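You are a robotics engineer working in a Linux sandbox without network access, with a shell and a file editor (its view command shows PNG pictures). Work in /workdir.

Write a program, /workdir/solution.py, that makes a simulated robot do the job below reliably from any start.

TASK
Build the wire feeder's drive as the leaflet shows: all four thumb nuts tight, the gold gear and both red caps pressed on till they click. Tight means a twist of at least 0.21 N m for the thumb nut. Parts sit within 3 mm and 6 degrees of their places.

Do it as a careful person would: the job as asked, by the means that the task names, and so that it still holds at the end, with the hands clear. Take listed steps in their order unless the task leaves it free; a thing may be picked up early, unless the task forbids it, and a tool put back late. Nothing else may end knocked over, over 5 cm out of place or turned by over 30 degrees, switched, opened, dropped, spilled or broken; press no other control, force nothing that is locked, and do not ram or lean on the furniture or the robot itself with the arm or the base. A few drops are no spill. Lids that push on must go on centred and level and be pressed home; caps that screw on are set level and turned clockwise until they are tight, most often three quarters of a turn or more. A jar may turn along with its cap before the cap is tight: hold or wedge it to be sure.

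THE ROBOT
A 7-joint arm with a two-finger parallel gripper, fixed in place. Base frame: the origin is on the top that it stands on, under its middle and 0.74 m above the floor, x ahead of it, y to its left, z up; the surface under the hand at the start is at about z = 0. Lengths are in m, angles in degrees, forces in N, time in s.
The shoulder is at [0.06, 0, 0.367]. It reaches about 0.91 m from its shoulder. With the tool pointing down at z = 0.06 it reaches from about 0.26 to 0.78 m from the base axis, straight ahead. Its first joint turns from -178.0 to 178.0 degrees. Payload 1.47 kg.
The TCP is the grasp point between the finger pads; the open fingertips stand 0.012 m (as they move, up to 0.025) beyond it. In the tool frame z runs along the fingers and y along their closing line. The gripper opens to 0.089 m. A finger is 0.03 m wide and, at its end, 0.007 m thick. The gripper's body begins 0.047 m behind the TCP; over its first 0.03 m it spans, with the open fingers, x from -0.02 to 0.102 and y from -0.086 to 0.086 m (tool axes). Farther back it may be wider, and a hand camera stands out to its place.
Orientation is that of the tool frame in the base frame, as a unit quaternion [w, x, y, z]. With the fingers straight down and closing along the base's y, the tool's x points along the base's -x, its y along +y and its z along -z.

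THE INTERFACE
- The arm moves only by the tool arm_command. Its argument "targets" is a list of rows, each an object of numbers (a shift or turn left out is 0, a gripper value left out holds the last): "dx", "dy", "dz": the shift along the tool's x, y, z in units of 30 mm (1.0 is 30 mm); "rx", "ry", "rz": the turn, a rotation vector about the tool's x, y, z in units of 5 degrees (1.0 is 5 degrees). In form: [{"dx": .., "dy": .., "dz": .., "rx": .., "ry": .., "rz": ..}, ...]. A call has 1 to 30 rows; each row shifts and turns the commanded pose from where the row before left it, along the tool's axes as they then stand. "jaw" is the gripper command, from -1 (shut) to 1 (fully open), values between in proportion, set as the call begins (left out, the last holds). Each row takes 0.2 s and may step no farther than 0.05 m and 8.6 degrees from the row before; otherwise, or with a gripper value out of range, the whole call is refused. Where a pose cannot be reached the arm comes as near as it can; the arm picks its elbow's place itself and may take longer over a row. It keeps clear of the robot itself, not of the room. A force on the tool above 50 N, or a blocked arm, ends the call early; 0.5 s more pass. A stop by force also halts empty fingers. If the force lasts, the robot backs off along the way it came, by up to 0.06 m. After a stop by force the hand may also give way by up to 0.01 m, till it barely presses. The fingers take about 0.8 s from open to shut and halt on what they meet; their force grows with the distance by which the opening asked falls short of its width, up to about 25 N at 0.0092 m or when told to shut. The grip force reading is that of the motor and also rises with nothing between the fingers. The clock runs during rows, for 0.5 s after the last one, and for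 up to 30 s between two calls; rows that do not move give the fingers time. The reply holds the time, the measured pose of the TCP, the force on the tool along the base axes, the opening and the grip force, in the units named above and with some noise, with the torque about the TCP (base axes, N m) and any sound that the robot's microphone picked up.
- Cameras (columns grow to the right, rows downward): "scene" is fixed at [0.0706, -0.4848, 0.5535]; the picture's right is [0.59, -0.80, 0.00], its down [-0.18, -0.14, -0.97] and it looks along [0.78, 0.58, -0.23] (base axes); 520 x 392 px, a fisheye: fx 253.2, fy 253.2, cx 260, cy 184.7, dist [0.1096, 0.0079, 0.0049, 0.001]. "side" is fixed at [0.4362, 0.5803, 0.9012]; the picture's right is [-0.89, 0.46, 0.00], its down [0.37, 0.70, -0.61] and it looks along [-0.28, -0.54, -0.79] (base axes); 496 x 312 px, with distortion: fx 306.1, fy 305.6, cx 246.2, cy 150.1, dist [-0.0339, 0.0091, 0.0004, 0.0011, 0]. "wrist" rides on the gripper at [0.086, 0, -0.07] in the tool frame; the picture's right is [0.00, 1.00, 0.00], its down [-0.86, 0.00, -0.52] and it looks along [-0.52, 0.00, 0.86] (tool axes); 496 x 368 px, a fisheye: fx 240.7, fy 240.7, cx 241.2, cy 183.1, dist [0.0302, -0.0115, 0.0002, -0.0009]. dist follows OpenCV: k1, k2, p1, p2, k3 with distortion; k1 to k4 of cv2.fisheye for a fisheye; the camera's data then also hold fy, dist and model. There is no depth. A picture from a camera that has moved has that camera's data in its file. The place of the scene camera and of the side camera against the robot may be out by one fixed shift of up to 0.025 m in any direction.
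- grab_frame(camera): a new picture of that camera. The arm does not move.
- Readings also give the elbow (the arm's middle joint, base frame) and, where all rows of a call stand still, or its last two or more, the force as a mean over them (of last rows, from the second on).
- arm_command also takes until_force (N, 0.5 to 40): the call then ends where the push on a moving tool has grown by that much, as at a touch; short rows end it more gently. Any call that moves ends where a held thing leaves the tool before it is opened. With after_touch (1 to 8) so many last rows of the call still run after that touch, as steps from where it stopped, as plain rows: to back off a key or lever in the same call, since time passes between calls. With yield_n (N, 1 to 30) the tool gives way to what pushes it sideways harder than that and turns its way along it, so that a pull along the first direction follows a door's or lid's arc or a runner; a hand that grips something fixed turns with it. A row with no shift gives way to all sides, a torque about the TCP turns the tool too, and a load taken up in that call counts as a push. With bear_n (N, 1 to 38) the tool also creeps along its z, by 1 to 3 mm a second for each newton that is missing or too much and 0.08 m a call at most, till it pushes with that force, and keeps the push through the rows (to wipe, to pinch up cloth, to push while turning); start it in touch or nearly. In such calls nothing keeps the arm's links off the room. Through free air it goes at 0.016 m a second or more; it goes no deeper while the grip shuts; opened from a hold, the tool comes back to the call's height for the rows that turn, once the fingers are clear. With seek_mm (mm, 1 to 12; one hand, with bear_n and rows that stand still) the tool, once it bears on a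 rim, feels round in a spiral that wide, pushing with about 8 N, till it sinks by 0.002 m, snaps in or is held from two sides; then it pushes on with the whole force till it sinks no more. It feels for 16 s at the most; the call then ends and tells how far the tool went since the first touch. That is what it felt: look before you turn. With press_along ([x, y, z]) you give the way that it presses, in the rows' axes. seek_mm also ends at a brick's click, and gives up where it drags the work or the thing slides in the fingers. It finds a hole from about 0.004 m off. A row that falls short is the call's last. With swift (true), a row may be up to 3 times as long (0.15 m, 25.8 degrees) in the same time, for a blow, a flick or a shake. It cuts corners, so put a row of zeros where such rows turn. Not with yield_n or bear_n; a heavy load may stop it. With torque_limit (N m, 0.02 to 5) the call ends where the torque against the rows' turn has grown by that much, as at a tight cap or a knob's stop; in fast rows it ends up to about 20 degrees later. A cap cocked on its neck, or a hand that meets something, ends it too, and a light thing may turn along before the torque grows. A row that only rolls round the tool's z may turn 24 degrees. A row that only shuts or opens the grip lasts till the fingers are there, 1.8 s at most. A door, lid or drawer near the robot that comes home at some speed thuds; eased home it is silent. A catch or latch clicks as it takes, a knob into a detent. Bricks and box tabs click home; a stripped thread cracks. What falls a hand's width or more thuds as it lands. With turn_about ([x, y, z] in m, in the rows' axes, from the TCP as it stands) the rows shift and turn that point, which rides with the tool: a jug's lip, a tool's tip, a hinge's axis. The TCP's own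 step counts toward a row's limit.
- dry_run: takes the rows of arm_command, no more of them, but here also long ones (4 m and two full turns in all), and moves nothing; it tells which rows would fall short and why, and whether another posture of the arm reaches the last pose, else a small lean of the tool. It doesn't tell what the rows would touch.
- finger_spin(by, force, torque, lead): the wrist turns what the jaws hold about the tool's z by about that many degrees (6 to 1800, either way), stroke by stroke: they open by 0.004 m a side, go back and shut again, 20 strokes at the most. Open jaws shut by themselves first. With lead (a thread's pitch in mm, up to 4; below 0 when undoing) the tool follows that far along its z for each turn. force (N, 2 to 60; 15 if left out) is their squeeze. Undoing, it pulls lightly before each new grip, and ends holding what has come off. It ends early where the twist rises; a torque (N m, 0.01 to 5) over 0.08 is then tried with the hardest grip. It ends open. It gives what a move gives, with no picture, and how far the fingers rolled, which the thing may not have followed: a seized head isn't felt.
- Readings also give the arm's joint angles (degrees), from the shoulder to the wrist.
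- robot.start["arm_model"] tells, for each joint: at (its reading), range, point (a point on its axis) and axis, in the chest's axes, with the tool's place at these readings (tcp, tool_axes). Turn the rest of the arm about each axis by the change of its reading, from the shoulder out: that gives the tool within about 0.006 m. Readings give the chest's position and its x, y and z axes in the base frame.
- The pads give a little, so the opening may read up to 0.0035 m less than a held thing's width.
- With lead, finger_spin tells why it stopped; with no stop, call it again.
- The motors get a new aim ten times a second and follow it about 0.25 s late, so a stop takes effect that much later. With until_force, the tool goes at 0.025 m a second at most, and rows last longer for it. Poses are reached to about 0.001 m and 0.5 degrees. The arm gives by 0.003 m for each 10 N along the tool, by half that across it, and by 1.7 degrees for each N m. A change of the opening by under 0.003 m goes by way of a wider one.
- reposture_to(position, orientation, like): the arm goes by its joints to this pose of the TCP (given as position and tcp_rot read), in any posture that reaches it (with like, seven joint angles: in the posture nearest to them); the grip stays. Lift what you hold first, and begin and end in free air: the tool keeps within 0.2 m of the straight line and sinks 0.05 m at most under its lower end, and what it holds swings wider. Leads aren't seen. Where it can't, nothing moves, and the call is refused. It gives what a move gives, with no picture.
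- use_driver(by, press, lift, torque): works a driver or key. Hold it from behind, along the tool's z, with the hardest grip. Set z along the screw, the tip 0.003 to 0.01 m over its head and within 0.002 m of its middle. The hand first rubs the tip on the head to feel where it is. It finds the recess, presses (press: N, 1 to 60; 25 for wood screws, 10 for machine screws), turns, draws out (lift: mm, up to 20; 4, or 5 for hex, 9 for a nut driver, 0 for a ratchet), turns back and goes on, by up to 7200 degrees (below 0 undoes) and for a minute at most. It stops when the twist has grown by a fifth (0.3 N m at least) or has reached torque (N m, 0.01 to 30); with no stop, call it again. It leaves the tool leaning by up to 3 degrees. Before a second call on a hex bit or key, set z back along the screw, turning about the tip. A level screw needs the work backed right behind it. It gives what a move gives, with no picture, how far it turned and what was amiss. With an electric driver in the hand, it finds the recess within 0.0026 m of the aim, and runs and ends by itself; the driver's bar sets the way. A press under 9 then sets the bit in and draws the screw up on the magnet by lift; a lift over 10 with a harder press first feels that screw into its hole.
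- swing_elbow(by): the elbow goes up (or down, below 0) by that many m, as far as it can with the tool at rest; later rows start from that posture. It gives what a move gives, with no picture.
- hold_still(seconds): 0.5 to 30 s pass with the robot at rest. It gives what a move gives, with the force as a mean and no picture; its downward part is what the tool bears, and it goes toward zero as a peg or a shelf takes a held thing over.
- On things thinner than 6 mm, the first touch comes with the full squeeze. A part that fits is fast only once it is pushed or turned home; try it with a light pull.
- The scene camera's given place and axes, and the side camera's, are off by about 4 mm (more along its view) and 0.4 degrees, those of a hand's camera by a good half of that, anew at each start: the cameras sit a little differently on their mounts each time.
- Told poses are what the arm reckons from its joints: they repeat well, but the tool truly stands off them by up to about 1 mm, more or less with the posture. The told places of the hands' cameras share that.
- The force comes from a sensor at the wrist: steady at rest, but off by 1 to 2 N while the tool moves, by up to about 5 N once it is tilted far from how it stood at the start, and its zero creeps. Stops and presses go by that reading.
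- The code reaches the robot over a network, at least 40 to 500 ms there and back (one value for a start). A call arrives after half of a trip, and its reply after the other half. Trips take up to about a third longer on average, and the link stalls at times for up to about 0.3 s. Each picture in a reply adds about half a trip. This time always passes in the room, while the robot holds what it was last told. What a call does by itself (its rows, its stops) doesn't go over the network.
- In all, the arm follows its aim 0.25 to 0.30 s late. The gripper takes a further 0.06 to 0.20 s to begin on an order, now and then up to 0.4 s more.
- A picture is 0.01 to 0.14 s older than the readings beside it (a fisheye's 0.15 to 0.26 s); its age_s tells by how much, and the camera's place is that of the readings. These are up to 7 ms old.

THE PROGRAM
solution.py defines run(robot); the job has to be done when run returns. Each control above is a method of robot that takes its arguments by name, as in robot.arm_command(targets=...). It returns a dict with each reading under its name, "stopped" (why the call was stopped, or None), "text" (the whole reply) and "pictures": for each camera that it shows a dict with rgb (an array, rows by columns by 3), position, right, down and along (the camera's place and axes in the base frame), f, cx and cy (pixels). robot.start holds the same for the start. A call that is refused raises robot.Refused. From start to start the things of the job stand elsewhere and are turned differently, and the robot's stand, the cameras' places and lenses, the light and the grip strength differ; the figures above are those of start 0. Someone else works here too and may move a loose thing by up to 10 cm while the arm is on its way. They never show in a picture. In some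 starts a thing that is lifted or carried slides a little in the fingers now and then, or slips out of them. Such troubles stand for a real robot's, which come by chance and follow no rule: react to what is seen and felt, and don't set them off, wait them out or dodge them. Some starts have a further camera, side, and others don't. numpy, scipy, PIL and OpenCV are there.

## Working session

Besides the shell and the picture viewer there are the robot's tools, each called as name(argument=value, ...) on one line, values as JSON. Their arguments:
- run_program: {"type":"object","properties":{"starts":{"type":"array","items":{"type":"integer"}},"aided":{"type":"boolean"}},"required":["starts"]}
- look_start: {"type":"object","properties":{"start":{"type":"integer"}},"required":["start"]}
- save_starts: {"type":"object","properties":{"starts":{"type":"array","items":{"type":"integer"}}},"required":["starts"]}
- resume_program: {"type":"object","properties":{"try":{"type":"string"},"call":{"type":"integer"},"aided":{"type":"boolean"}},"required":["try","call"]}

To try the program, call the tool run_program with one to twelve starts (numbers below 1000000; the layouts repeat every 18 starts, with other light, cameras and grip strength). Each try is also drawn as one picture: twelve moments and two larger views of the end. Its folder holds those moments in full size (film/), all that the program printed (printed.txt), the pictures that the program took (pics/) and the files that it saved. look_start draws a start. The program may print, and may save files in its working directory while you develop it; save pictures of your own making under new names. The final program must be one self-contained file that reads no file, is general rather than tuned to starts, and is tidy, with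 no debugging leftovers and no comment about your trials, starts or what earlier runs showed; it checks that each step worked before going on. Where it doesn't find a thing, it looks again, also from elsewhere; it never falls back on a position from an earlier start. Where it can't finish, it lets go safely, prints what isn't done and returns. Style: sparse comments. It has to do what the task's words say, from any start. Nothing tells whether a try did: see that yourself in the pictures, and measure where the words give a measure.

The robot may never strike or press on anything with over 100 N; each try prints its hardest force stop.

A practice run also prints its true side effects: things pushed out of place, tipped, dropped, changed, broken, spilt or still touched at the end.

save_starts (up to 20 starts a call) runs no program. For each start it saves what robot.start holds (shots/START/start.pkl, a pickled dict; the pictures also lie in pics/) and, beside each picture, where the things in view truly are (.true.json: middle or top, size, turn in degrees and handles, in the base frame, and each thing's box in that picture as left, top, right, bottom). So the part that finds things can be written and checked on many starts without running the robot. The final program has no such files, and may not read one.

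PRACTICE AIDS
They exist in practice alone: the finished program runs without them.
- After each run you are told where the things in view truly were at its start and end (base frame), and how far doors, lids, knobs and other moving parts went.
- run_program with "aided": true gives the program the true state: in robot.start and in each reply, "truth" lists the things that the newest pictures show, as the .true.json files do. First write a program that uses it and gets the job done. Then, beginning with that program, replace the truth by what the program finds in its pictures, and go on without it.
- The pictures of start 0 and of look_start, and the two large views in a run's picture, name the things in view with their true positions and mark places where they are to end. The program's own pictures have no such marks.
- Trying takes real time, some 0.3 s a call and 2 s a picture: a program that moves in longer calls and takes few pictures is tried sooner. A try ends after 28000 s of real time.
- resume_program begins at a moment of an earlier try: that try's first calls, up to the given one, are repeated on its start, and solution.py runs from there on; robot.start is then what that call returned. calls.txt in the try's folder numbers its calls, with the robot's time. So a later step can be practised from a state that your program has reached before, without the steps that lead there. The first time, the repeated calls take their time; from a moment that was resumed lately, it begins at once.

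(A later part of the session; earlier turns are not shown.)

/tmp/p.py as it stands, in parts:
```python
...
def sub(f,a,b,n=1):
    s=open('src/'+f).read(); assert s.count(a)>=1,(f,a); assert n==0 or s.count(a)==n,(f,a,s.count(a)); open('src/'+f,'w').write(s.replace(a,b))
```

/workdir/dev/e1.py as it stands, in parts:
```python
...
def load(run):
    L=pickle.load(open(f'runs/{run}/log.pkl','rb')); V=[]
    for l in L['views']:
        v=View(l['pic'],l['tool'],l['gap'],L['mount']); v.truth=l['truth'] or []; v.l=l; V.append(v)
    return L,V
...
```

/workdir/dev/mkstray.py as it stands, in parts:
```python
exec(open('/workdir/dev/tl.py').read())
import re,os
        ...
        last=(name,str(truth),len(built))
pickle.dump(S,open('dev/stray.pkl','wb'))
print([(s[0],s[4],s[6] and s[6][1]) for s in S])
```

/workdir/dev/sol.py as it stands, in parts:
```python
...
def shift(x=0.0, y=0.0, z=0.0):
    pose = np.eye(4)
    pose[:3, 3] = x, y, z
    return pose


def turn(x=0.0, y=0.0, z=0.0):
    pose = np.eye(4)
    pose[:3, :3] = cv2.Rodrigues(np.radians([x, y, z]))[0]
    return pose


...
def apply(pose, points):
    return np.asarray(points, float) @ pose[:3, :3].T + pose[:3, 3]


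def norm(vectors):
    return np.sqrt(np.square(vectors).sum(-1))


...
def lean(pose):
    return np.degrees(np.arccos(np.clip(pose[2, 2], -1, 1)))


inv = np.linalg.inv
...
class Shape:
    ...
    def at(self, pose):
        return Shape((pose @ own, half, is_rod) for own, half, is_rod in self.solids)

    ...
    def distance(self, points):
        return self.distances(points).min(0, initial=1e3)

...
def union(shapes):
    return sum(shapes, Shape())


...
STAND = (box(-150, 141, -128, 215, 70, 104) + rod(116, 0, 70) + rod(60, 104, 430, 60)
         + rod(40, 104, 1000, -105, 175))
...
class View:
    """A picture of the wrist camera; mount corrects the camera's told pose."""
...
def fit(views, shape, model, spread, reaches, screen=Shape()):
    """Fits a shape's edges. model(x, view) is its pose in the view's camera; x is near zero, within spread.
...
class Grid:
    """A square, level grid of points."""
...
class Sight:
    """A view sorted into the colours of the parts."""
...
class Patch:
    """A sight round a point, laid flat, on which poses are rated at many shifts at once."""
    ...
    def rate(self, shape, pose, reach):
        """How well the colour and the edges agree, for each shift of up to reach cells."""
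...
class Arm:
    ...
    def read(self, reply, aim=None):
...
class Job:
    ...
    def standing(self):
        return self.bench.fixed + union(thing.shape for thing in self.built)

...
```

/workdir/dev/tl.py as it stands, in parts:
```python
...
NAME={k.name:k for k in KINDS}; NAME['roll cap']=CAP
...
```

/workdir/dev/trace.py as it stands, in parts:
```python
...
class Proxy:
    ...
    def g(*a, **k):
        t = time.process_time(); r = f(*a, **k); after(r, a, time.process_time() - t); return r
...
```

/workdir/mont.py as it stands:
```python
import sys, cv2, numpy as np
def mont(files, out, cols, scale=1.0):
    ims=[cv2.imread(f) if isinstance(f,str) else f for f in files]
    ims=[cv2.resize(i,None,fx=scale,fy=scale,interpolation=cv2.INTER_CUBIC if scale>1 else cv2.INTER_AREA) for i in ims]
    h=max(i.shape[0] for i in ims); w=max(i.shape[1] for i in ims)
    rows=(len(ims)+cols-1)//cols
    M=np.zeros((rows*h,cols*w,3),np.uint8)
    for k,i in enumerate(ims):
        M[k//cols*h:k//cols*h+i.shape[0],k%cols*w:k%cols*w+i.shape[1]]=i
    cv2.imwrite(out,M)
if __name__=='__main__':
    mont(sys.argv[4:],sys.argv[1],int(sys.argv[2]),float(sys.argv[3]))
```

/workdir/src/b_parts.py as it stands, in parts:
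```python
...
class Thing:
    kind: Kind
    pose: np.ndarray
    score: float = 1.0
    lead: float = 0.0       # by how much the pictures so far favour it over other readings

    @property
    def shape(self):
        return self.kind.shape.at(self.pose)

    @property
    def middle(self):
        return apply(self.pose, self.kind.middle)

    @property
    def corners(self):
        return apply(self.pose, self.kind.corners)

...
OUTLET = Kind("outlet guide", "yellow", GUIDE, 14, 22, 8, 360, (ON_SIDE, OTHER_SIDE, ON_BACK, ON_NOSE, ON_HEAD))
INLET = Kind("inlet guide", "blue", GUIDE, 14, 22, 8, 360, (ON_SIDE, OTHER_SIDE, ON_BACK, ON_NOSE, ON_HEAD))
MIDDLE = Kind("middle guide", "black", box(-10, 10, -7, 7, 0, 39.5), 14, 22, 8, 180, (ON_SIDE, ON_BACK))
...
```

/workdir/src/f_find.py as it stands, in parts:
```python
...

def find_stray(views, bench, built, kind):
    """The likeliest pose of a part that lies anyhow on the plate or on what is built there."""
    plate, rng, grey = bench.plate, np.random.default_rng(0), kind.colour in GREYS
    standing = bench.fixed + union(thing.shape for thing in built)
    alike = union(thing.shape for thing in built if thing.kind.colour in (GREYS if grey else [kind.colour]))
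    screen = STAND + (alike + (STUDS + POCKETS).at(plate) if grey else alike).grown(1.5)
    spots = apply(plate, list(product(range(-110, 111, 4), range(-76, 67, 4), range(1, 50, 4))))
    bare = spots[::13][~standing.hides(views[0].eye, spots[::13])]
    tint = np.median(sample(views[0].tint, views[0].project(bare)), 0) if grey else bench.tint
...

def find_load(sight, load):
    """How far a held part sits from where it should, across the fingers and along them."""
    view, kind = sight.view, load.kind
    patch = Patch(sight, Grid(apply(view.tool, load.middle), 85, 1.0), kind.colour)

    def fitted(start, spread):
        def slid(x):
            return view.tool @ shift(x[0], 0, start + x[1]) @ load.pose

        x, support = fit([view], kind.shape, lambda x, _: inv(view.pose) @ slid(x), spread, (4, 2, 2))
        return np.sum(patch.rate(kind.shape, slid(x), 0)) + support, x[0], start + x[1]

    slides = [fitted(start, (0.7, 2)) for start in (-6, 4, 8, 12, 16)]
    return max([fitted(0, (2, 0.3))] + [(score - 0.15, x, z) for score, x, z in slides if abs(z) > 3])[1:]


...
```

View /tmp/a.png

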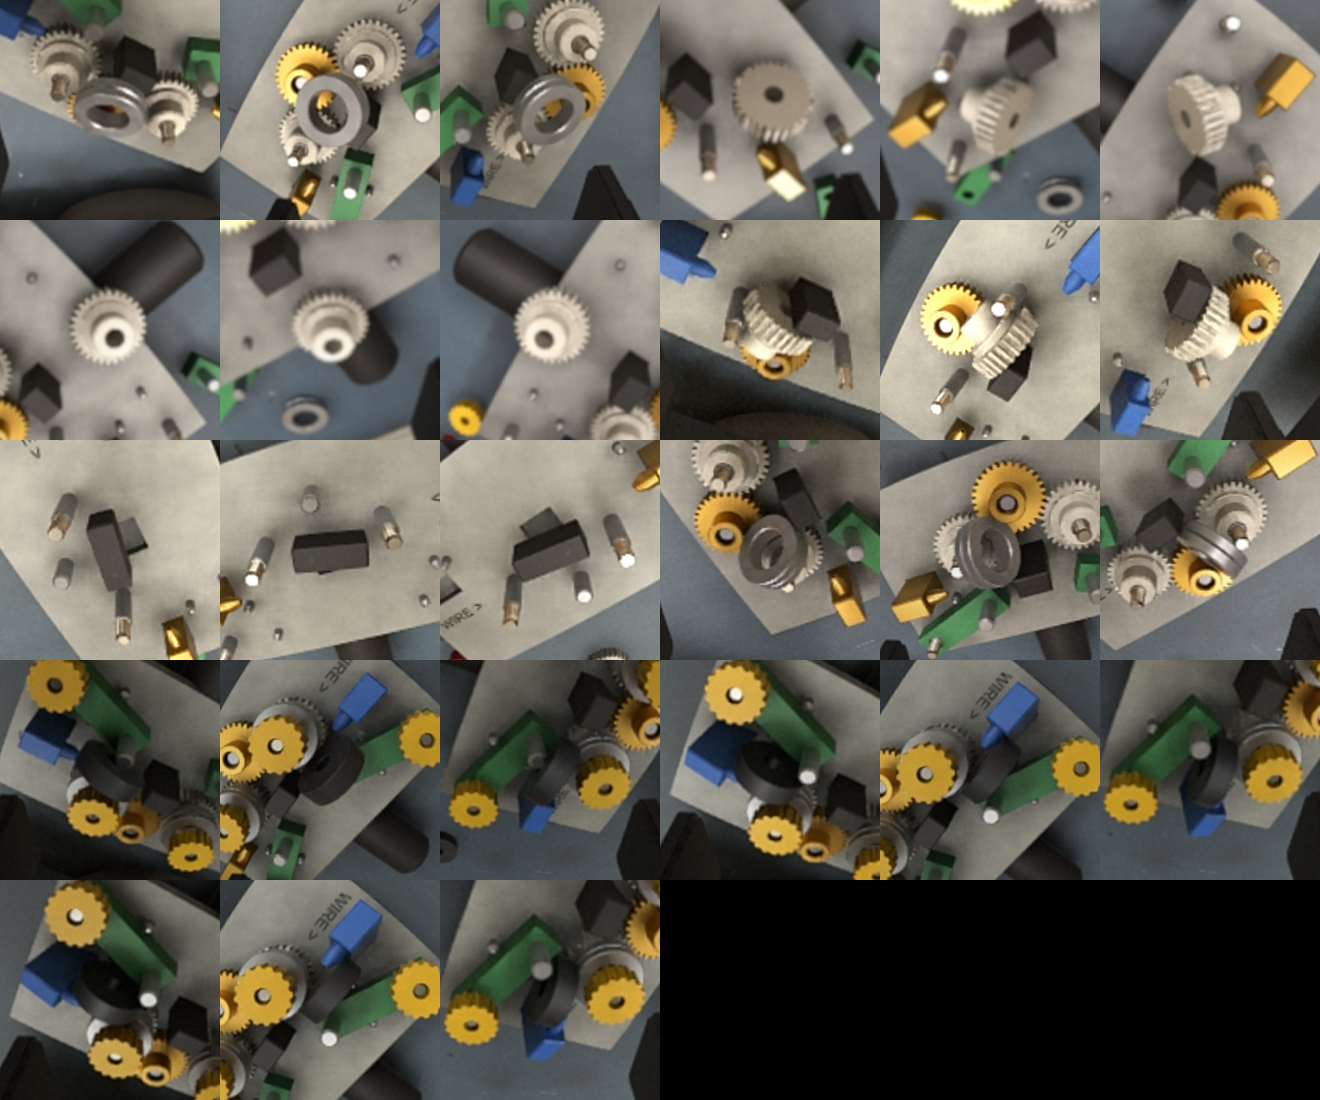

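```bash
cd /workdir; cat > dev/st_new.py <<'E'
class Assembly:
    """Pictures of the plate, in which parts are rated however they lie."""

    def __init__(self, views, bench):
        self.views, self.plate = views, bench.plate
        self.sights = [Sight(view, bench.tint, STAND) for view in views]

    def patches(self, kind, point, cell):
        return [Patch(sight, Grid(point, 60 + 20 * cell, cell), kind.colour) for sight in self.sights]

    def placed(self, thing, patches, standing, reach):
        """The part shifted to where it agrees best, and marked down if it floats or sinks into what stands."""
        maps = np.mean([patch.rate(thing.kind.shape, thing.pose, reach) for patch in patches], 0)
        weight = 0.15 if thing.kind.colour in ("white", "steel") else 0.5
        _, score, _, cell = cv2.minMaxLoc(weight * maps[0] + (1 - weight) * maps[1])
        thing = Thing(thing.kind, shift(*(np.array(cell) - reach) * patches[0].grid.cell) @ thing.pose)
        return replace(thing, score=score - max(0, abs(standing.distance(thing.rim).min()) - 4) / 100)

    def find(self, kind, standing, points=None):
        rng, guesses = np.random.default_rng(0), []
        def moved(thing, x):
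            return Thing(kind, thing.pose @ shift(*kind.middle + x[:3]) @ turn(*x[3:]) @ shift(*-kind.middle))
        for point in apply(self.plate, list(product((-80, -40, 0, 40, 80), (-45, -5, 35), (10, 20, 30)))) if points is None else points:
            patches, near = self.patches(kind, point, 2.5), standing.near(point, 70)
            guesses.append(max((self.placed(Thing(kind, shift(*point) @ turn(*rotation) @ shift(*-kind.middle)), patches, near, 9)
                            for rotation in Rotation.random(N1 if points is None else 300, rng).as_rotvec(degrees=True)), key=lambda t: t.score))
        guesses.sort(key=lambda thing: -thing.score)
        self.first = list(guesses); out = []
        for guess in guesses[:N2]:
            patches, near = self.patches(kind, guess.middle, 1.5), standing.near(guess.middle, 70)
            guess = self.placed(guess, patches, near, 4)
            for spread in np.linspace(5, 1.5, 80):
                guess = max(guess, self.placed(moved(guess, rng.normal(0, spread, 6) * (1, 1, 1, 4, 4, 4)), patches, near, 6), key=lambda t: t.score)
            x, support = fit(self.views, kind.shape, lambda x, view: inv(view.pose) @ moved(guess, x).pose, (3, 3, 3, 9, 9, 9), (4, 3, 2, 2), near)
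            guess = self.placed(moved(guess, x), patches, near, 0)
            out.append(replace(guess, score=0.6 * guess.score + 0.5 * support, lead=support))
        return sorted(out, key=lambda thing: -thing.score)
N1,N2=70,12
E
cat > dev/st.py <<'E'
exec(open('/workdir/dev/tl.py').read())
exec(open('/workdir/dev/st_new.py').read())
from multiprocessing import Pool
def one(s):
    tag,B,m,ls,name,built,truth=s; k=NAME[name]
    A=Assembly([View(l['pic'],l['tool'],l['gap'],m) for l in ls],B); st=B.fixed+union(NAME[a].shape.at(b) for a,b in built)
    t0=time.process_time(); F=A.find(k,st); t0=time.process_time()-t0
    msg='%s %s %.0fs best %.2f/%.2f'%(tag,name,t0,F[0].score,F[0].lead)
    if truth:
        G=A.first; T=A.find(k,st,[truth[0]]*2)[0]
        msg+=' err %.0f lean %.0f/%d'%(norm(F[0].middle-truth[0]),lean(F[0].pose),truth[1])+' rank %s'%[i for i,g in enumerate(G) if norm(g.middle-truth[0])<10][:2]
        msg+=' other %.2f'%max([f.score for f in F if norm(f.middle-truth[0])>8]+[0])+' | seeded %.2f/%.2f err %.0f lean %.0f'%(T.score,T.lead,norm(T.middle-truth[0]),lean(T.pose))
    return msg
with Pool(2) as P: print('\n'.join(P.map(one,pickle.load(open('dev/stray.pkl','rb')),1)))
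E
time OPENBLAS_NUM_THREADS=1 python3 dev/st.py
```

```text
042_1/33 pressure arm 15s best 0.36/0.49
042_1/58 grooved roll 14s best 0.76/0.80 err 1 lean 165/15 rank [0, 1] other 0.47 | seeded 0.76/0.80 err 1 lean 14
042_2/29 roll gear 18s best 0.64/0.70 err 85 lean 2/119 rank [2, 3] other 0.64 | seeded 0.57/0.55 err 1 lean 119
042_2/37 roll gear 18s best 0.63/0.79 err 96 lean 175/0 rank [0, 1] other 0.63 | seeded 0.61/0.55 err 1 lean 2
042_2/44 pressure arm 17s best 0.76/0.79 err 22 lean 143/37 rank [0] other 0.76 | seeded 0.72/0.75 err 1 lean 37
042_2/51 pressure arm 18s best 0.74/0.77 err 23 lean 150/30 rank [2, 4] other 0.74 | seeded 0.61/0.56 err 1 lean 31
042_4/25 drive gear 14s best 0.45/0.50
042_4/32 roll gear 16s best 0.64/0.69 err 2 lean 83/82 rank [0, 1] other 0.43 | seeded 0.63/0.68 err 2 lean 83
042_5/18 outlet guide 10s best 0.72/0.73 err 1 lean 87/88 rank [0, 6] other 0.58 | seeded 0.72/0.73 err 1 lean 87
042_5/23 outlet guide 10s best 0.70/0.72 err 0 lean 89/89 rank [0, 2] other 0.60 | seeded 0.60/0.59 err 12 lean 93
042_5/31 outlet guide 12s best 0.26/0.30
042_5/41 middle guide 8s best 0.77/0.90 err 0 lean 91/90 rank [0] other 0.30 | seeded 0.77/0.90 err 0 lean 89
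042_6/36 pressure arm 16s best 0.32/0.41
042_6/50 pressure arm 16s best 0.76/0.85 err 21 lean 151/30 rank [0, 1] other 0.76 | seeded 0.77/0.86 err 1 lean 28
042_6/58 pressure arm 17s best 0.61/0.62
042_6/75 grooved roll 16s best 0.70/0.75 err 1 lean 116/63 rank [0, 4] other 0.66 | seeded 0.70/0.75 err 2 lean 63
042_7/45 thumb nut 17s best 0.80/0.86
042_7/52 thumb nut 17s best 0.82/0.88
042_7/60 thumb nut 15s best 0.83/0.91
042_7/77 pressure roll 14s best 0.62/0.76 err 1 lean 75/106 rank [0] other 0.40 | seeded 0.63/0.77 err 1 lean 75
042_7/88 pressure roll 15s best 0.62/0.74 err 1 lean 86/94 rank [0, 1] other 0.38 | seeded 0.63/0.74 err 1 lean 94
042_7/93 pressure roll 15s best 0.65/0.81 err 1 lean 92/92 rank [0, 1] other 0.44 | seeded 0.65/0.81 err 2 lean 88
real	3m12.580s
user	6m12.042s
sys	0m0.583s
```

```bash
cd /workdir; python3 - <<'E'
s=open('src/f_find.py').read()
a=s.index("def find_stray("); b=s.index("def find_load(")
s=s[:a]+s[b:]+'''

class Assembly:
    """Pictures of the plate, in which parts are found however they lie on what stands there."""

    def __init__(self, views, bench):
        self.views, self.plate, self.random = views, bench.plate, np.random.default_rng(0)
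        self.sights = [Sight(view, bench.tint, STAND) for view in views]

    def placer(self, kind, point, cell, standing):
        """A function that shifts a pose to where it agrees best, and marks it down if it floats or sinks in."""
        patches = [Patch(sight, Grid(point, 60 + 20 * cell, cell), kind.colour) for sight in self.sights]
        weight, standing = 0.15 if kind.colour in ("white", "steel") else 0.4, standing.near(point, 70)

        def place(pose, reach):
            colour, edges = np.mean([patch.rate(kind.shape, pose, reach) for patch in patches], 0)
            _, score, _, best = cv2.minMaxLoc(weight * colour + (1 - weight) * edges)
            thing = Thing(kind, shift(*(np.array(best) - reach) * cell) @ pose)
            sunk = np.mean(standing.distance(0.7 * thing.rim + 0.3 * thing.middle) < 0)
            return replace(thing, score=score - 0.7 * sunk - max(0, abs(standing.distance(thing.rim).min()) - 4) / 100)

        return place

    def refined(self, guess, standing, rounds=80):
        """The best pose that random nudges and a fit of its edges lead to."""
        kind, place = guess.kind, self.placer(guess.kind, guess.middle, 1.5, standing)

        def nudged(x):
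            return guess.pose @ shift(*kind.middle + x[:3]) @ turn(*4 * x[3:]) @ shift(*-kind.middle)

        guess = place(guess.pose, 1)
        for spread in np.linspace(5, 1.5, rounds):
            guess = max(guess, place(nudged(self.random.normal(0, spread, 6)), 6))
        x, support = fit(self.views, kind.shape, lambda x, view: inv(view.pose) @ nudged(x), [2.5] * 6, (4, 3, 2, 2),
                         standing.near(guess.middle, 70))
        thing = place(nudged(x), 0)
        return replace(thing, score=0.6 * thing.score + 0.5 * support)

    def stray(self, kind, standing):
        guesses = []
        for point in apply(self.plate, list(product(range(-80, 81, 40), (-45, -5, 35), (10, 20, 30)))):
            place = self.placer(kind, point, 2.5, standing)
            guesses.append(max(place(shift(*point) @ turn(*rotation) @ shift(*-kind.middle), 9)
                               for rotation in Rotation.random(70, self.random).as_rotvec(degrees=True)))
        return max(self.refined(guess, standing) for guess in sorted(guesses)[-12:])

    def in_place(self, thing, standing):
        seated, moved = self.refined(thing, standing, 0), self.refined(thing, standing)
        return seated, moved
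'''
open('src/f_find.py','w').write(s)
exec(open('/tmp/p.py').read())
sub('b_parts.py','''other readings

''','''other readings

    def __lt__(self, other):
        return self.score < other.score

''')
E
./build.sh
cat > dev/st.py <<'E'
exec(open('/workdir/dev/tl.py').read())
from multiprocessing import Pool
def one(s):
    tag,B,m,ls,name,built,truth=s; k=NAME[name]; built=[Thing(NAME[a],b) for a,b in built]
    A=Assembly([View(l['pic'],l['tool'],l['gap'],m) for l in ls],B); st=B.fixed+union(b.shape for b in built)
    msg='%s %s'%(tag,name[-9:])
    if 's' in sys.argv[1]:
        F=A.stray(k,st); msg+=' %.2f'%F.score
        if truth: msg+=' err %.0f lean %.0f/%d'%(norm(F.middle-truth[0]),lean(F.pose),truth[1])
        else: msg+=' none'
    if 'g' in sys.argv[1]:
      for b in built:
        if b.kind in (INLET,OUTLET,MIDDLE):
            T=[t for l in ls for t in l['truth'] or [] if NAME[t['name']] is b.kind]
            o=B.fixed+union(c.shape for c in built if c is not b); s,m=A.refined(b,o,0),A.refined(b,o)
            msg+=' | %s t%s %.2f@%.0f %.2f@%.0f'%(b.kind.name[0],T[0].get('tilt',0) if T else '?',s.score,lean(s.pose),m.score,lean(m.pose))
    return msg
with Pool(2) as P: print('\n'.join(P.map(one,[s for s in pickle.load(open('dev/stray.pkl','rb')) if s[0]>=(sys.argv[2:] or [''])[0]],1)))
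E
time OPENBLAS_NUM_THREADS=1 python3 dev/st.py sg
```

```text
042_1/33 ssure arm 0.25 none | o t0 0.48@3 0.54@2 | m t0 0.57@1 0.57@1 | i t0 0.58@0 0.58@0
042_1/58 oved roll 0.76 err 1 lean 14/15 | o t0 0.50@3 0.50@2 | m t1 0.42@1 0.47@38 | i t0 0.58@0 0.58@0
042_2/29 roll gear 0.57 err 2 lean 120/119 | o t0 0.55@3 0.53@4 | m t0 0.54@2 0.36@6 | i t0 0.51@1 0.51@2
042_2/37 roll gear 0.62 err 1 lean 2/0 | o t0 0.53@3 0.51@3 | m t0 0.56@1 0.47@3 | i t0 0.52@1 0.52@1
042_2/44 ssure arm 0.73 err 1 lean 37/37 | o t0 0.54@3 0.54@4 | m t0 0.55@2 0.40@6 | i t8 0.34@8 0.37@14
042_2/51 ssure arm 0.73 err 2 lean 30/30 | o t0 0.53@3 0.53@4 | m t0 0.53@1 0.40@5 | i t8 0.40@8 0.43@20
042_4/25 rive gear 0.30 none | o t0 0.57@1 0.58@2 | m t0 0.67@1 0.67@1 | i t0 0.54@4 0.54@4
042_4/32 roll gear 0.64 err 2 lean 83/82 | o t0 0.58@1 0.58@1 | m t8 0.57@7 0.59@7 | i t0 0.54@4 0.54@4
042_5/18 let guide 0.73 err 1 lean 88/88
042_5/23 let guide 0.72 err 1 lean 89/89
042_5/31 let guide 0.27 none
042_5/41 dle guide 0.80 err 0 lean 91/90 | o t0 0.57@2 0.57@0
042_6/36 ssure arm 0.33 none | o t0 0.56@3 0.55@4 | m t0 0.60@1 0.60@2 | i t0 0.60@1 0.60@1
042_6/50 ssure arm 0.67 err 21 lean 151/30 | o t0 0.57@2 0.56@3 | m t0 0.60@1 0.46@3 | i t0 0.60@2 0.49@17
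042_6/58 ssure arm 0.52 none | o t0 0.56@3 0.56@3 | m t0 0.60@1 0.58@2 | i t0 0.60@1 0.60@1
042_6/75 oved roll 0.70 err 1 lean 65/63 | o t0 0.57@3 0.55@4 | m t9 0.52@9 0.42@14 | i t0 0.61@1 0.61@1
042_7/45 thumb nut 0.80 none | o t0 0.46@1 0.50@4 | m t0 0.53@1 0.37@96 | i t0 0.55@3 0.55@3
042_7/52 thumb nut 0.76 none | o t0 0.48@1 0.42@13 | m t0 0.53@0 0.57@2 | i t0 0.58@4 0.58@4
042_7/60 thumb nut 0.77 none | o t0 0.47@1 0.46@4 | m t0 0.50@0 0.54@1 | i t0 0.56@2 0.56@2
042_7/77 sure roll 0.66 err 1 lean 75/106 | o t0 0.57@1 0.51@1 | m t0 0.50@1 0.41@8 | i t0 0.46@4 0.46@4
042_7/88 sure roll 0.63 err 1 lean 86/94 | o t0 0.56@1 0.52@1 | m t0 0.51@0 0.33@107 | i t16 0.21@4 0.50@11
042_7/93 sure roll 0.65 err 1 lean 88/92 | o t0 0.56@0 0.52@2 | m t0 0.51@0 0.49@0 | i t19 0.25@8 0.51@11
real	2m47.402s
user	5m29.696s
sys	0m0.550s
```

```bash
cd /workdir && ls src dev && wc -l src/* && cat build.sh && cat src/i_job.py
```

```text
dev:
after.py
b1.py
bench.pkl
c10.py
c11.py
c4.py
c5.py
c6.py
c7.py
c8.py
c9.py
cal5.pkl
caps.pkl
e1.py
e2.py
e3.py
e4.py
e5.py
e6.py
e7.py
fallen.pkl
fit.py
head.pkl
held.pkl
hist.py
juggle.py
k1.py
kin.py
m1.py
m2.py
map.py
mkbench.py
mkreg.py
mkstray.py
mock.py
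n.sh
n1.py
n2.py
n3.py
n4.py
n5.py
n6.py
n7.py
n8.py
n9.py
o.sh
onplate.py
r1.py
r2.py
r3.py
r4.py
r5.py
reg.pkl
reg.py
rf.py
rg.py
rooms.py
s1.py
s2.py
s3.py
s4.py
s5.py
s6.py
s7.py
s8.py
sol.py
src_v1
src_v2
src_v3
src_v4
src_v5
src_v6
st.py
st_new.py
stray.pkl
stress.py
sw.py
t1.py
t2.py
t3.py
t4.py
t5.py
t6.py
t7.py
t8.py
t9.py
tilts.py
tl.py
trace.py
v1.py
v2.py
v3.py
v4.py
wander.py
x_arm.py
x_base.py

src:
a_geometry.py
b_parts.py
c_body.py
d_view.py
e_scene.py
f_find.py
g_arm.py
h_grip.py
i_job.py
  196 src/a_geometry.py
  114 src/b_parts.py
  148 src/c_body.py
  161 src/d_view.py
   95 src/e_scene.py
  263 src/f_find.py
  227 src/g_arm.py
   91 src/h_grip.py
  457 src/i_job.py
 1752 total
#!/bin/sh
# ./build.sh [final | extra-dev-file]
cd /workdir && cat src/[a-z]_*.py > dev/sol.py
if [ "$1" = final ]; then cp dev/sol.py solution.py; else cat dev/sol.py dev/trace.py $1 > solution.py; fi


# ---------------------------------------------------------------- the job

HOVER, SEATED, PINS = 14, 3.5, 11
THREAD, PITCH, TIGHT, TIGHTENING = 7, 1.25, 0.23, 0.29


class Job:
    def __init__(self, robot):
        self.arm, self.troubles = Arm(robot), (Trouble, robot.Refused)
        self.bench, self.loose, self.built, self.doubts = None, [], [], []
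        self.fallen, self.leads, self.misses, self.fumbles, self.blind_spots = set(), [], [], [], []
        self.twist, self.vain_searches = 0, 0

    # ---- looking

    def survey(self, distance):
        arm = self.arm
        arm.move(raised(arm.aim, 410), OPEN)
        bearing = azimuth(arm.pose[:3, 3])
        arm.swing(track([bearing, -5, 0, 115, 0, 70, 0], [polar(bearing, distance, 410)])[-1])
        views = []
        for index, bearing in enumerate(np.linspace(88, -88, 9) * (1 if bearing > 0 else -1)):
            arm.go(polar(bearing, distance, 410, tilt=0 if index % 2 else -28))
            views.append(arm.look())
        bench = Bench(views)
        if bench.plate_support < 0.3:
            raise Trouble("the drive's plate wasn't found")
        arm.obstacles = STAND + bench.tall
        arm.ground = box(-999, 999, -999, 999, -99, 40) + box(-115, 115, -82, 126, -99, 45).at(bench.plate)
        self.calibrate(bench, views)
        self.bench = bench
        self.loose = find_parts([self.sight(view) for view in views], bench, SHOULDER, 900)

    def circle(self, point, height):
        """Pictures from over a point, with the hand turned three ways."""
        views = []
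        for twist in (0, 100, -100):
            pose = polar(azimuth(point), max(radius(point), NEAR), height, twist)
            if self.arm.route([pose], OPEN):
                self.arm.go(pose, OPEN)
                views.append(self.arm.look())
        return views

    def calibrate(self, bench, views):
        """Fits the camera's mount and the plate together, from pictures with the hand turned."""
        def model(x, view):
            return inv(view.told @ shift(*x[:3]) @ turn(*x[3:6])) @ bench.plate @ shift(*x[6:8]) @ turn(z=x[8])

        close = self.circle(bench.plate[:3, 3], 135)
        x, support = fit(views + close, PLATE, model, (3, 3, 3, 0.3, 0.3, 0.3, 9, 9, 3), (12, 8, 5, 3, 2, 2), STAND)
        if support < 0.5:
            raise Trouble("the pictures of the plate don't agree")
        bench.plate = bench.plate @ shift(*x[6:8]) @ turn(z=x[8])
        self.arm.mount = shift(*x[:3]) @ turn(*x[3:6])
        for view in views:
            view.mount = self.arm.mount

    @property
    def standing(self):
        return self.bench.fixed + union(thing.shape for thing in self.built)

    def sight(self, view):
        return Sight(view, self.bench.tint, self.standing.grown(2))

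    def look(self, centre, reach):
        """Takes a picture and renews what is known of the loose parts near the centre."""
        sight = self.sight(self.arm.look())
        found = find_parts([sight], self.bench, centre, reach, self.fallen, self.loose)
        self.loose = found + [thing for thing in self.loose
                              if (norm(thing.middle[:2] - centre[:2]) > reach - 25 or sight.seen(thing.rim) < 0.9 or thing.on_plate)
                              and all(norm(thing.middle - other.middle) > 22 for other in found)]
        return found

    def look_from(self, poses, point):
        """Looks at a point from the first of the poses that the hand can get to."""
        for pose in poses:
            if room([pose], OPEN, self.arm.obstacles + self.arm.ground) > 12 and self.arm.reaches(pose):
                if self.arm.route([pose], OPEN):
                    self.arm.go(pose, OPEN)
                    return self.look(point, 190)
        return []

    def look_over(self, point, axis=np.zeros(3)):
        """Looks at a point from above, and as squarely to the axis as can be."""
        distance = radius(point)
        reach, tilt = np.clip(distance + 10, NEAR, 600), -30 * ramp(distance, 480, 700)
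        poses = [polar(azimuth(point), reach, height, self.twist + twist, tilt=tilt)
                 for height in (190, 280, 370) for twist in (0, -70, 70)]
        poses.sort(key=lambda pose: pose[2, 3] + max(40, abs((apply(pose, CAMERA) - point) @ axis)))
        return self.look_from(poses, point)

    def tell_top(self, guide):
        """Makes out which end of the toppled middle guide is its top."""
        point = guide.middle
        self.look_from([tool_pose(point + (0, 0, height), heading(guide.pose) + yaw, 15) @ shift(25)
                        for height in (75, 120) for yaw in (0, 180, 35, -35, 145, -145)], point)
        views = [self.arm.look() for _ in range(8)]
        for thing in self.loose:
            if thing.kind is MIDDLE and norm(thing.middle - point) < 20:
                thing.lead = 0.1
                if hole_height(views, thing.pose) < MIDDLE.middle[2]:
                    thing.pose = thing.upturned

    def inspect(self, kind):
        """Looks on the plate for a part that was lost."""
        views = self.circle(self.bench.plate[:3, 3], 160)
        self.loose = [thing for thing in self.loose if not thing.on_plate]
        if views and (stray := find_stray(views, self.bench, self.built, kind)).score > LIKELY:
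            self.loose.append(stray)

    def search(self, kind):
        """The loose parts of a kind, likeliest first; where none is known, it looks for one."""
        def doubt(thing):
            return (max(0, SURE - thing.score) + norm(thing.middle - self.bench.plate[:3, 3]) / 1e4
                    + 0.1 * sum(norm(thing.middle - miss) < 15 for miss in self.misses))

        def known(limit):
            return sorted((thing for thing in self.loose if thing.kind is kind and doubt(thing) < limit), key=doubt)

        aloft = any(lead[2] > PLATE_HEIGHT for lead in self.leads)
        while self.leads:
            self.look_over(self.leads.pop())
        if aloft:
            self.inspect(kind)
        colours = GREYS if kind.colour in GREYS else (kind.colour,)
        points = [thing.middle for thing in sorted(self.loose, key=lambda thing: thing.score)
                  if thing.kind.colour in colours]
        rings = [polar(bearing * way, distance, 0)[:3, 3]
                 for distance, way in ((280, 1), (480, -1), (700, 1)) for bearing in range(-110, 111, 22)]
        for point in points + [point for point in rings if self.vain_searches < 3 and self.bench.margin([point])[0]]:
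            if known(0.26):
                break
            self.fallen.add(kind)
            self.look_over(point)
        else:
            self.misses, self.vain_searches = [], self.vain_searches + 1
        if not known(9):
            raise Trouble(f"no {kind.name} was found")
        return known(9)

    # ---- picking up and setting down

    def effort(self, tool):
        return (abs(wrap(unpolar(tool)[3] - 40 * self.arm.side - self.twist)) / 100
                + 6 * sum(close_to(tool, fumble, 12, 12) for fumble in self.fumbles))

    def seats(self, goal):
        """For each way of holding the part, the grip that has the most room on the plate."""
        kind, seats = goal.kind, []
        around = self.standing.near(goal.middle, 80)
        for held in holds(kind):
            options = []
            for pose in spun(goal):
                tool, gap = pose @ inv(held), kind.width + RELEASE
                if room([tool, shift(z=80) @ tool], gap, self.arm.obstacles) > 10:
                    cost = self.effort(tool) - 5 * min(room([tool], gap, around), 2)
                    options.append(Grip(tool, held, kind.width, cost, pose))
            seats += islice((grip for grip in sorted(options) if self.arm.reaches(grip.tool)
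                             and self.arm.route([grip.before, grip.tool], kind.width)), 1)
        return seats

    def surroundings(self, thing):
        others = self.standing + union(other.shape for other in self.loose if other is not thing)
        return (others.near(thing.middle, 150) + self.arm.obstacles.grown(6)).near(thing.middle, 300)

    def best_grip(self, thing, seats):
        arm, others = self.arm, self.surroundings(thing)
        for grips in (fitting_grips(thing, seats), regrips(thing)):
            queue, routes = sorted(replace(grip, cost=grip.cost + self.effort(grip.tool)) for grip in grips), 0
            while queue and routes < 8:
                grip = heappop(queue)
                if grip.opening:
                    if room(line(grip.before, grip.tool, 5), grip.opening, thing.shape) > 0.5:
                        routes += 1
                        if arm.route([grip.before, grip.tool], grip.opening):
                            return grip
                elif (free := room([grip.tool], grip.width + NARROW, others)) > 1 and arm.reaches(grip.tool):
                    way = [grip.tool @ shift(z=-APPROACH / 2)] + [shift(z=z) @ grip.before for z in (0, 30, 60)]
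                    if (free := min(free, room(way, grip.width + NARROW, others), WIDE - NARROW)) > 1:
                        heappush(queue, replace(grip, cost=grip.cost + 8 / free - 1, opening=grip.width + NARROW + free))
        return None

    def drag(self, thing):
        """Slides a part toward the open, with the shut fingers on top of it."""
        arm, others, rim = self.arm, self.surroundings(thing), thing.rim

        def freedom(way):
            clear = [others.distance(rim + share * way).min() for share in np.linspace(0, 1, 7)]
            return 5 * min(clear[1:] + [clear[0] + 1]) + min(clear[-1], self.bench.margin([thing.middle + way])[0] - 40)

        way = max((apply(turn(z=angle), (50, 0, 0)) for angle in range(0, 360, 15)), key=freedom)
        sky, below = thing.middle + (0, 0, 999), Grid(thing.middle - (0, 0, 30), 30, 6).points.reshape(-1, 3)
        depths = thing.shape.depths(sky, below).min(0)
        tops = (sky + (below - sky) * depths[:, None])[depths < 1] + (0, 0, 2)
        tools = [(norm(top[:2] - thing.middle[:2]) + abs(tilt), tool_pose(top, yaw, tilt) @ shift(-0.75 * tilt, 0, -tip(0)))
                 for top, yaw, tilt in product(tops, range(0, 360, 30), (0, -20, 20))]
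        strokes = ([shift(z=APPROACH) @ tool, tool, shift(*way / 2) @ tool, shift(*way) @ tool]
                   for _, tool in sorted(tools, key=lambda option: option[0] + 5 * self.effort(option[1]))
                   if room([tool], 0, thing.shape) > 0.5)
        for poses in islice((poses for poses in strokes if room(poses, 0, others) > 3 and arm.reaches(poses[1])), 12):
            if arm.route(poses, 0):
                arm.go(poses[0], 0, then=poses[1:])
                arm.feel(shift(z=-6) @ poses[1], 3)
                arm.follow([arm.aim] * 4 + line(arm.aim, shift(*way) @ arm.aim, 3), bear_n=4)
                self.leads, self.fallen = [thing.middle + way], self.fallen | {thing.kind}
                arm.move(shift(z=APPROACH) @ arm.aim)
                return

    def approach(self, kind, seats):
        """Brings the open hand before a part of the kind; returns the part, as seen from there, and its grip."""
        arm = self.arm
        thing = self.search(kind)[0]
        if thing.score < SURE or kind.shape is GUIDE and thing.lead < 0.08:
            self.look_over(thing.middle, thing.pose[:3, 0])
        if kind is MIDDLE and lean(thing.pose) > 10:
            self.tell_top(thing)
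        things = self.search(kind)
        thing, grip = next(((thing, grip) for thing in things if (grip := self.best_grip(thing, seats))),
                           (things[0], None))
        self.leads = [thing.middle]
        for looks in range(3):
            if not grip:
                self.drag(self.search(kind)[0])
                raise Trouble(f"the {kind.name} can't be gripped where it lies")
            if close_to(arm.aim, grip.before, 15, 15) and track(arm.joints, [grip.before, grip.tool]):
                arm.move(grip.before, grip.opening)
            else:
                arm.go(grip.before, grip.opening, then=[grip.tool])
            eye = apply(arm.pose, CAMERA)
            hidden = (gripper(arm.gap).at(arm.pose) + self.standing).grown(3).hides(eye, thing.rim).mean()
            blind = thing.on_plate or eye[2] < 110 or hidden > 0.4 or sum(close_to(arm.aim, spot, 10, 180) for spot in self.blind_spots) > 1
            if blind or looks and norm(thing.middle - self.leads[0]) < 7:
                return thing, grip
            self.leads = [thing.middle]
            thing = next((other for other in self.look(thing.middle, 100)
                          if other.kind is kind and norm(other.middle - thing.middle) < 30), None)
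            if not thing:
                self.blind_spots.append(grip.before)
                break
            grip = self.best_grip(thing, seats)
        self.misses += self.leads
        raise Trouble(f"the {kind.name} isn't where it was")

    def take(self, kind, grip):
        """Moves in and shuts the fingers; backs out if they don't find the part's width."""
        arm = self.arm
        arm.feel(grip.tool)
        if close_to(arm.pose, grip.tool, 3, 3):
            arm.grip(0)
            if abs(arm.gap - grip.width) < (5 if grip.seat is None else 2.5):
                across, _, along = (inv(arm.pose) @ grip.tool)[:3, 3]
                arm.load, arm.width = Thing(kind, shift(across, 0, along) @ grip.held), grip.width
                return True
            arm.grip(max(arm.gap + NARROW, grip.opening))
        self.fumbles.append(grip.tool)
        arm.move(arm.pose @ shift(z=-APPROACH))
        return False

    def fetch(self, kind, seats):
        thing, grip = self.approach(kind, seats)
        if not self.take(kind, grip):
            thing.lead = -0.08
            self.misses.append(thing.middle)
            raise Trouble(f"the fingers didn't get the {kind.name}")
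        self.loose.remove(thing)
        self.leads, self.vain_searches = [], 0
        return grip

    def reclaim(self, kind, seat):
        """Feels on the seat for a part that was lost over it."""
        if not any(lead[2] > PLATE_HEIGHT and norm(lead[:2] - seat.tool[:2, 3]) < 40 for lead in self.leads):
            return False
        grip = replace(seat, opening=seat.width + RELEASE)
        self.arm.go(grip.before, grip.opening, then=[grip.tool])
        return self.take(kind, grip)

    def lift_off(self):
        """Pulls the held part gently off its seat; tells whether it came."""
        return not self.arm.feel(shift(z=self.arm.load.kind.travel + HOVER) @ self.arm.aim, 15)

    def set_down(self):
        """Stands the held part on a free piece of the bench, or lays it there with its top toward the robot."""
        arm, load, spots = self.arm, self.arm.load, self.bench.spots
        others = self.standing.grown(8) + union(thing.shape for thing in self.loose)
        free = np.minimum(others.distance(spots + (0, 0, 10)), self.bench.margin(spots) - 50)
        costs = (norm(spots - arm.pose[:3, 3]) + 20 * np.maximum(0, 75 - free)
                 + 20 * np.maximum(0, np.abs(norm(spots[:, :2] - SHOULDER[:2]) - 480) - 110))
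        _, tilt = landing(load.kind, load.pose)
        points = np.vstack([hand_points(round(arm.gap)), load.corners])
        twists = sorted(range(-150, 181, 30),
                        key=lambda twist: abs(twist) + 200 * (tool_pose((0, 0, 0), twist, tilt) @ load.pose)[0, 2])
        for spot, twist in product(spots[np.argsort(costs)[:200:5]], twists):
            tool = tool_pose(spot, azimuth(spot) + twist, tilt) @ shift(*-load.middle)
            tool = shift(z=-apply(tool, points)[:, 2].min()) @ tool
            way = [shift(z=APPROACH) @ tool, tool, tool @ shift(z=-APPROACH)]
            if room(way, arm.width + RELEASE, others) > 8 and arm.reaches(tool) and arm.route(way, arm.gap):
                arm.go(way[0], then=way[1:])
                arm.feel(shift(z=-8) @ tool, 4)
                self.fallen.add(load.kind)
                self.leads.append(spot)
                self.let_go()
                return
        raise Trouble("there is no room on the bench")

    def let_go(self):
        """Opens and draws back, slowly at first, as the hand strays in long rows."""
        arm = self.arm
        arm.load = None
        arm.grip(arm.width + RELEASE)
        arm.follow([arm.aim @ shift(z=-back) for back in (*range(4, 29, 4), APPROACH)])

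    # ---- fitting

    def line_up(self, seat):
        """Holds the part over its seat, looks, and returns the tool's pose that would seat it."""
        arm, load, plate = self.arm, self.arm.load, self.bench.plate
        goal = seat @ inv(load.pose)
        arm.go(shift(z=load.kind.travel + HOVER) @ goal, then=[goal])
        view = arm.look()
        across, along = find_load(Sight(view, self.bench.tint, Shape()), load)
        load.pose = shift(across, 0, along) @ load.pose
        if abs(along) > 3 or abs(across) > 3:
            raise Trouble(f"the {load.kind.name} slid in the fingers")
        screen = union(thing.shape for thing in self.built) + load.shape.at(view.tool)
        x, support = fit([view], PLATE, lambda x, _: inv(view.pose) @ shift(*x[:3]) @ plate @ turn(z=x[3]),
                         (2, 2, 2, 0.5), (5, 3, 2), screen.grown(1) + STAND)
        if support > 0.5:
            seat = shift(*x[:3]) @ plate @ turn(z=x[3]) @ inv(plate) @ seat
        return seat @ inv(load.pose)

    def lower(self, goal):
        """Lowers the part till it touches; tells how far over its seat that is."""
        arm = self.arm
        over = shift(z=arm.load.kind.travel + HOVER - 4) @ goal
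        arm.follow([over] + line(over, shift(z=-5) @ goal, 10), until_force=5)
        return self.height(goal)

    def height(self, goal):
        return self.arm.pose[2, 3] - goal[2, 3]

    def insert(self, goal, rest=0.0):
        """Feels the part in till it rests that far over its seat."""
        arm, kind = self.arm, self.arm.load.kind
        self.lower(goal)
        for width in (3, 2, 4):
            if self.height(goal) < rest + SEATED:
                break
            if kind is ARM and self.height(goal) < PINS + 2:
                arm.follow([arm.aim @ turn(z=4 * np.sin(i * np.pi / 8)) for i in range(17)], bear_n=6)
            else:
                arm.press(10, seek_mm=width if self.height(goal) > kind.travel - 5 else 2)
            if self.height(goal) > rest + SEATED:
                arm.follow([shift(z=2) @ arm.pose] + line(arm.pose, shift(z=-5 - self.height(goal)) @ arm.pose, 10),
                           until_force=5)
        return abs(self.height(goal) - rest) < SEATED

    def snap(self, goal):
        arm, kind = self.arm, self.arm.load.kind
        arm.clicked = False
        if self.lower(goal) > kind.travel - 5:
            arm.press(10, seek_mm=3)
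        for force in (12, 18, 24):
            if not arm.clicked and self.height(goal) < kind.travel - 2:
                arm.press(force, 6)
        return arm.clicked

    def screw(self, goal):
        arm, width = self.arm, NUT.width
        back = arm.roll_room(-1)
        arm.roll(back, 0)
        goal = goal @ arm.load.pose @ turn(z=-back) @ inv(arm.load.pose)
        if not self.insert(goal, THREAD):
            return False
        arm.roll(arm.roll_room(1), 0, sink=1, torque_limit=0.12)
        arm.load, height = None, THREAD
        for _ in range(30):
            arm.roll(arm.roll_room(-1), width + RELEASE, sink=self.height(goal) - max(height, 0) - 3.5)
            angle = arm.roll_room(1)
            arm.roll(angle, width - 6, sink=PITCH * angle / 360, torque_limit=0.1)
            height -= PITCH * angle / 360
            if arm.gap < width - 4:
                self.miss(NUT)
                raise Trouble("the thumb nut came off its stud")
            if arm.stopped and self.tighten():
                return height < SEATED
        return False

    def tighten(self):
        arm = self.arm
        arm.roll(max(arm.roll_room(-1), -90), NUT.width + RELEASE)
        slack = arm.twist
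        arm.grip(0)
        arm.roll(min(arm.roll_room(1), 100), 0, step=4, torque_limit=TIGHTENING)
        return bool(arm.stopped) or abs(arm.twist - slack) > TIGHT

    def install(self, goal):
        arm, kind = self.arm, goal.kind
        seats = self.seats(goal)
        if not seats:
            raise Trouble(f"the {kind.name}'s place is out of reach")
        reclaimed = self.reclaim(kind, seats[0])
        grip = seats[0] if reclaimed else self.fetch(kind, seats)
        if grip.seat is None:
            arm.move(shift(z=10) @ grip.before)
            self.set_down()
            return False
        tool = grip.tool if reclaimed and not self.lift_off() else self.line_up(grip.seat)
        if not {NUT: self.screw, DRIVE_GEAR: self.snap, CAP: self.snap}.get(kind, self.insert)(tool):
            if arm.load and self.lift_off():
                self.fumbles.append(grip.seat @ inv(grip.held))
                raise Trouble(f"the {kind.name} didn't go home")
            self.doubts.append(kind)
        self.built.append(goal)
        self.let_go()
        return True

    def miss(self, kind):
        self.arm.load = None
        self.fallen.add(kind)
        self.leads.append(self.arm.pose[:3, 3])

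    def recover(self):
        """Frees the hand after a step that went wrong."""
        arm = self.arm
        if arm.load and arm.holds:
            try:
                self.set_down()
            except self.troubles as trouble:
                print(f"Setting it down failed: {trouble}.")
        if arm.load and not arm.holds:
            self.miss(arm.load.kind)

    def persist(self, task, tries):
        for attempt in range(tries):
            self.twist = (0, 50, -50)[attempt % 3]
            try:
                if not self.arm.load and task(attempt):
                    return True
            except self.troubles as trouble:
                print(f"Trying again: {trouble}.")
            self.recover()
        return False

    def build(self):
        if self.persist(lambda attempt: self.survey(400 + 40 * attempt) or True, 3):
            for kind, place in STEPS:
                if not self.persist(lambda _: self.install(Thing(kind, self.bench.plate @ place)), 15):
                    break
        self.persist(lambda _: self.arm.move(raised(self.arm.aim, 200)) or True, 2)
        undone = self.doubts + [kind for kind, _ in STEPS[len(self.built):]]
        print(f"Not home: {', '.join(kind.name for kind in undone)}." if undone else "The drive is built.")


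def run(robot):
    Job(robot).build()
```

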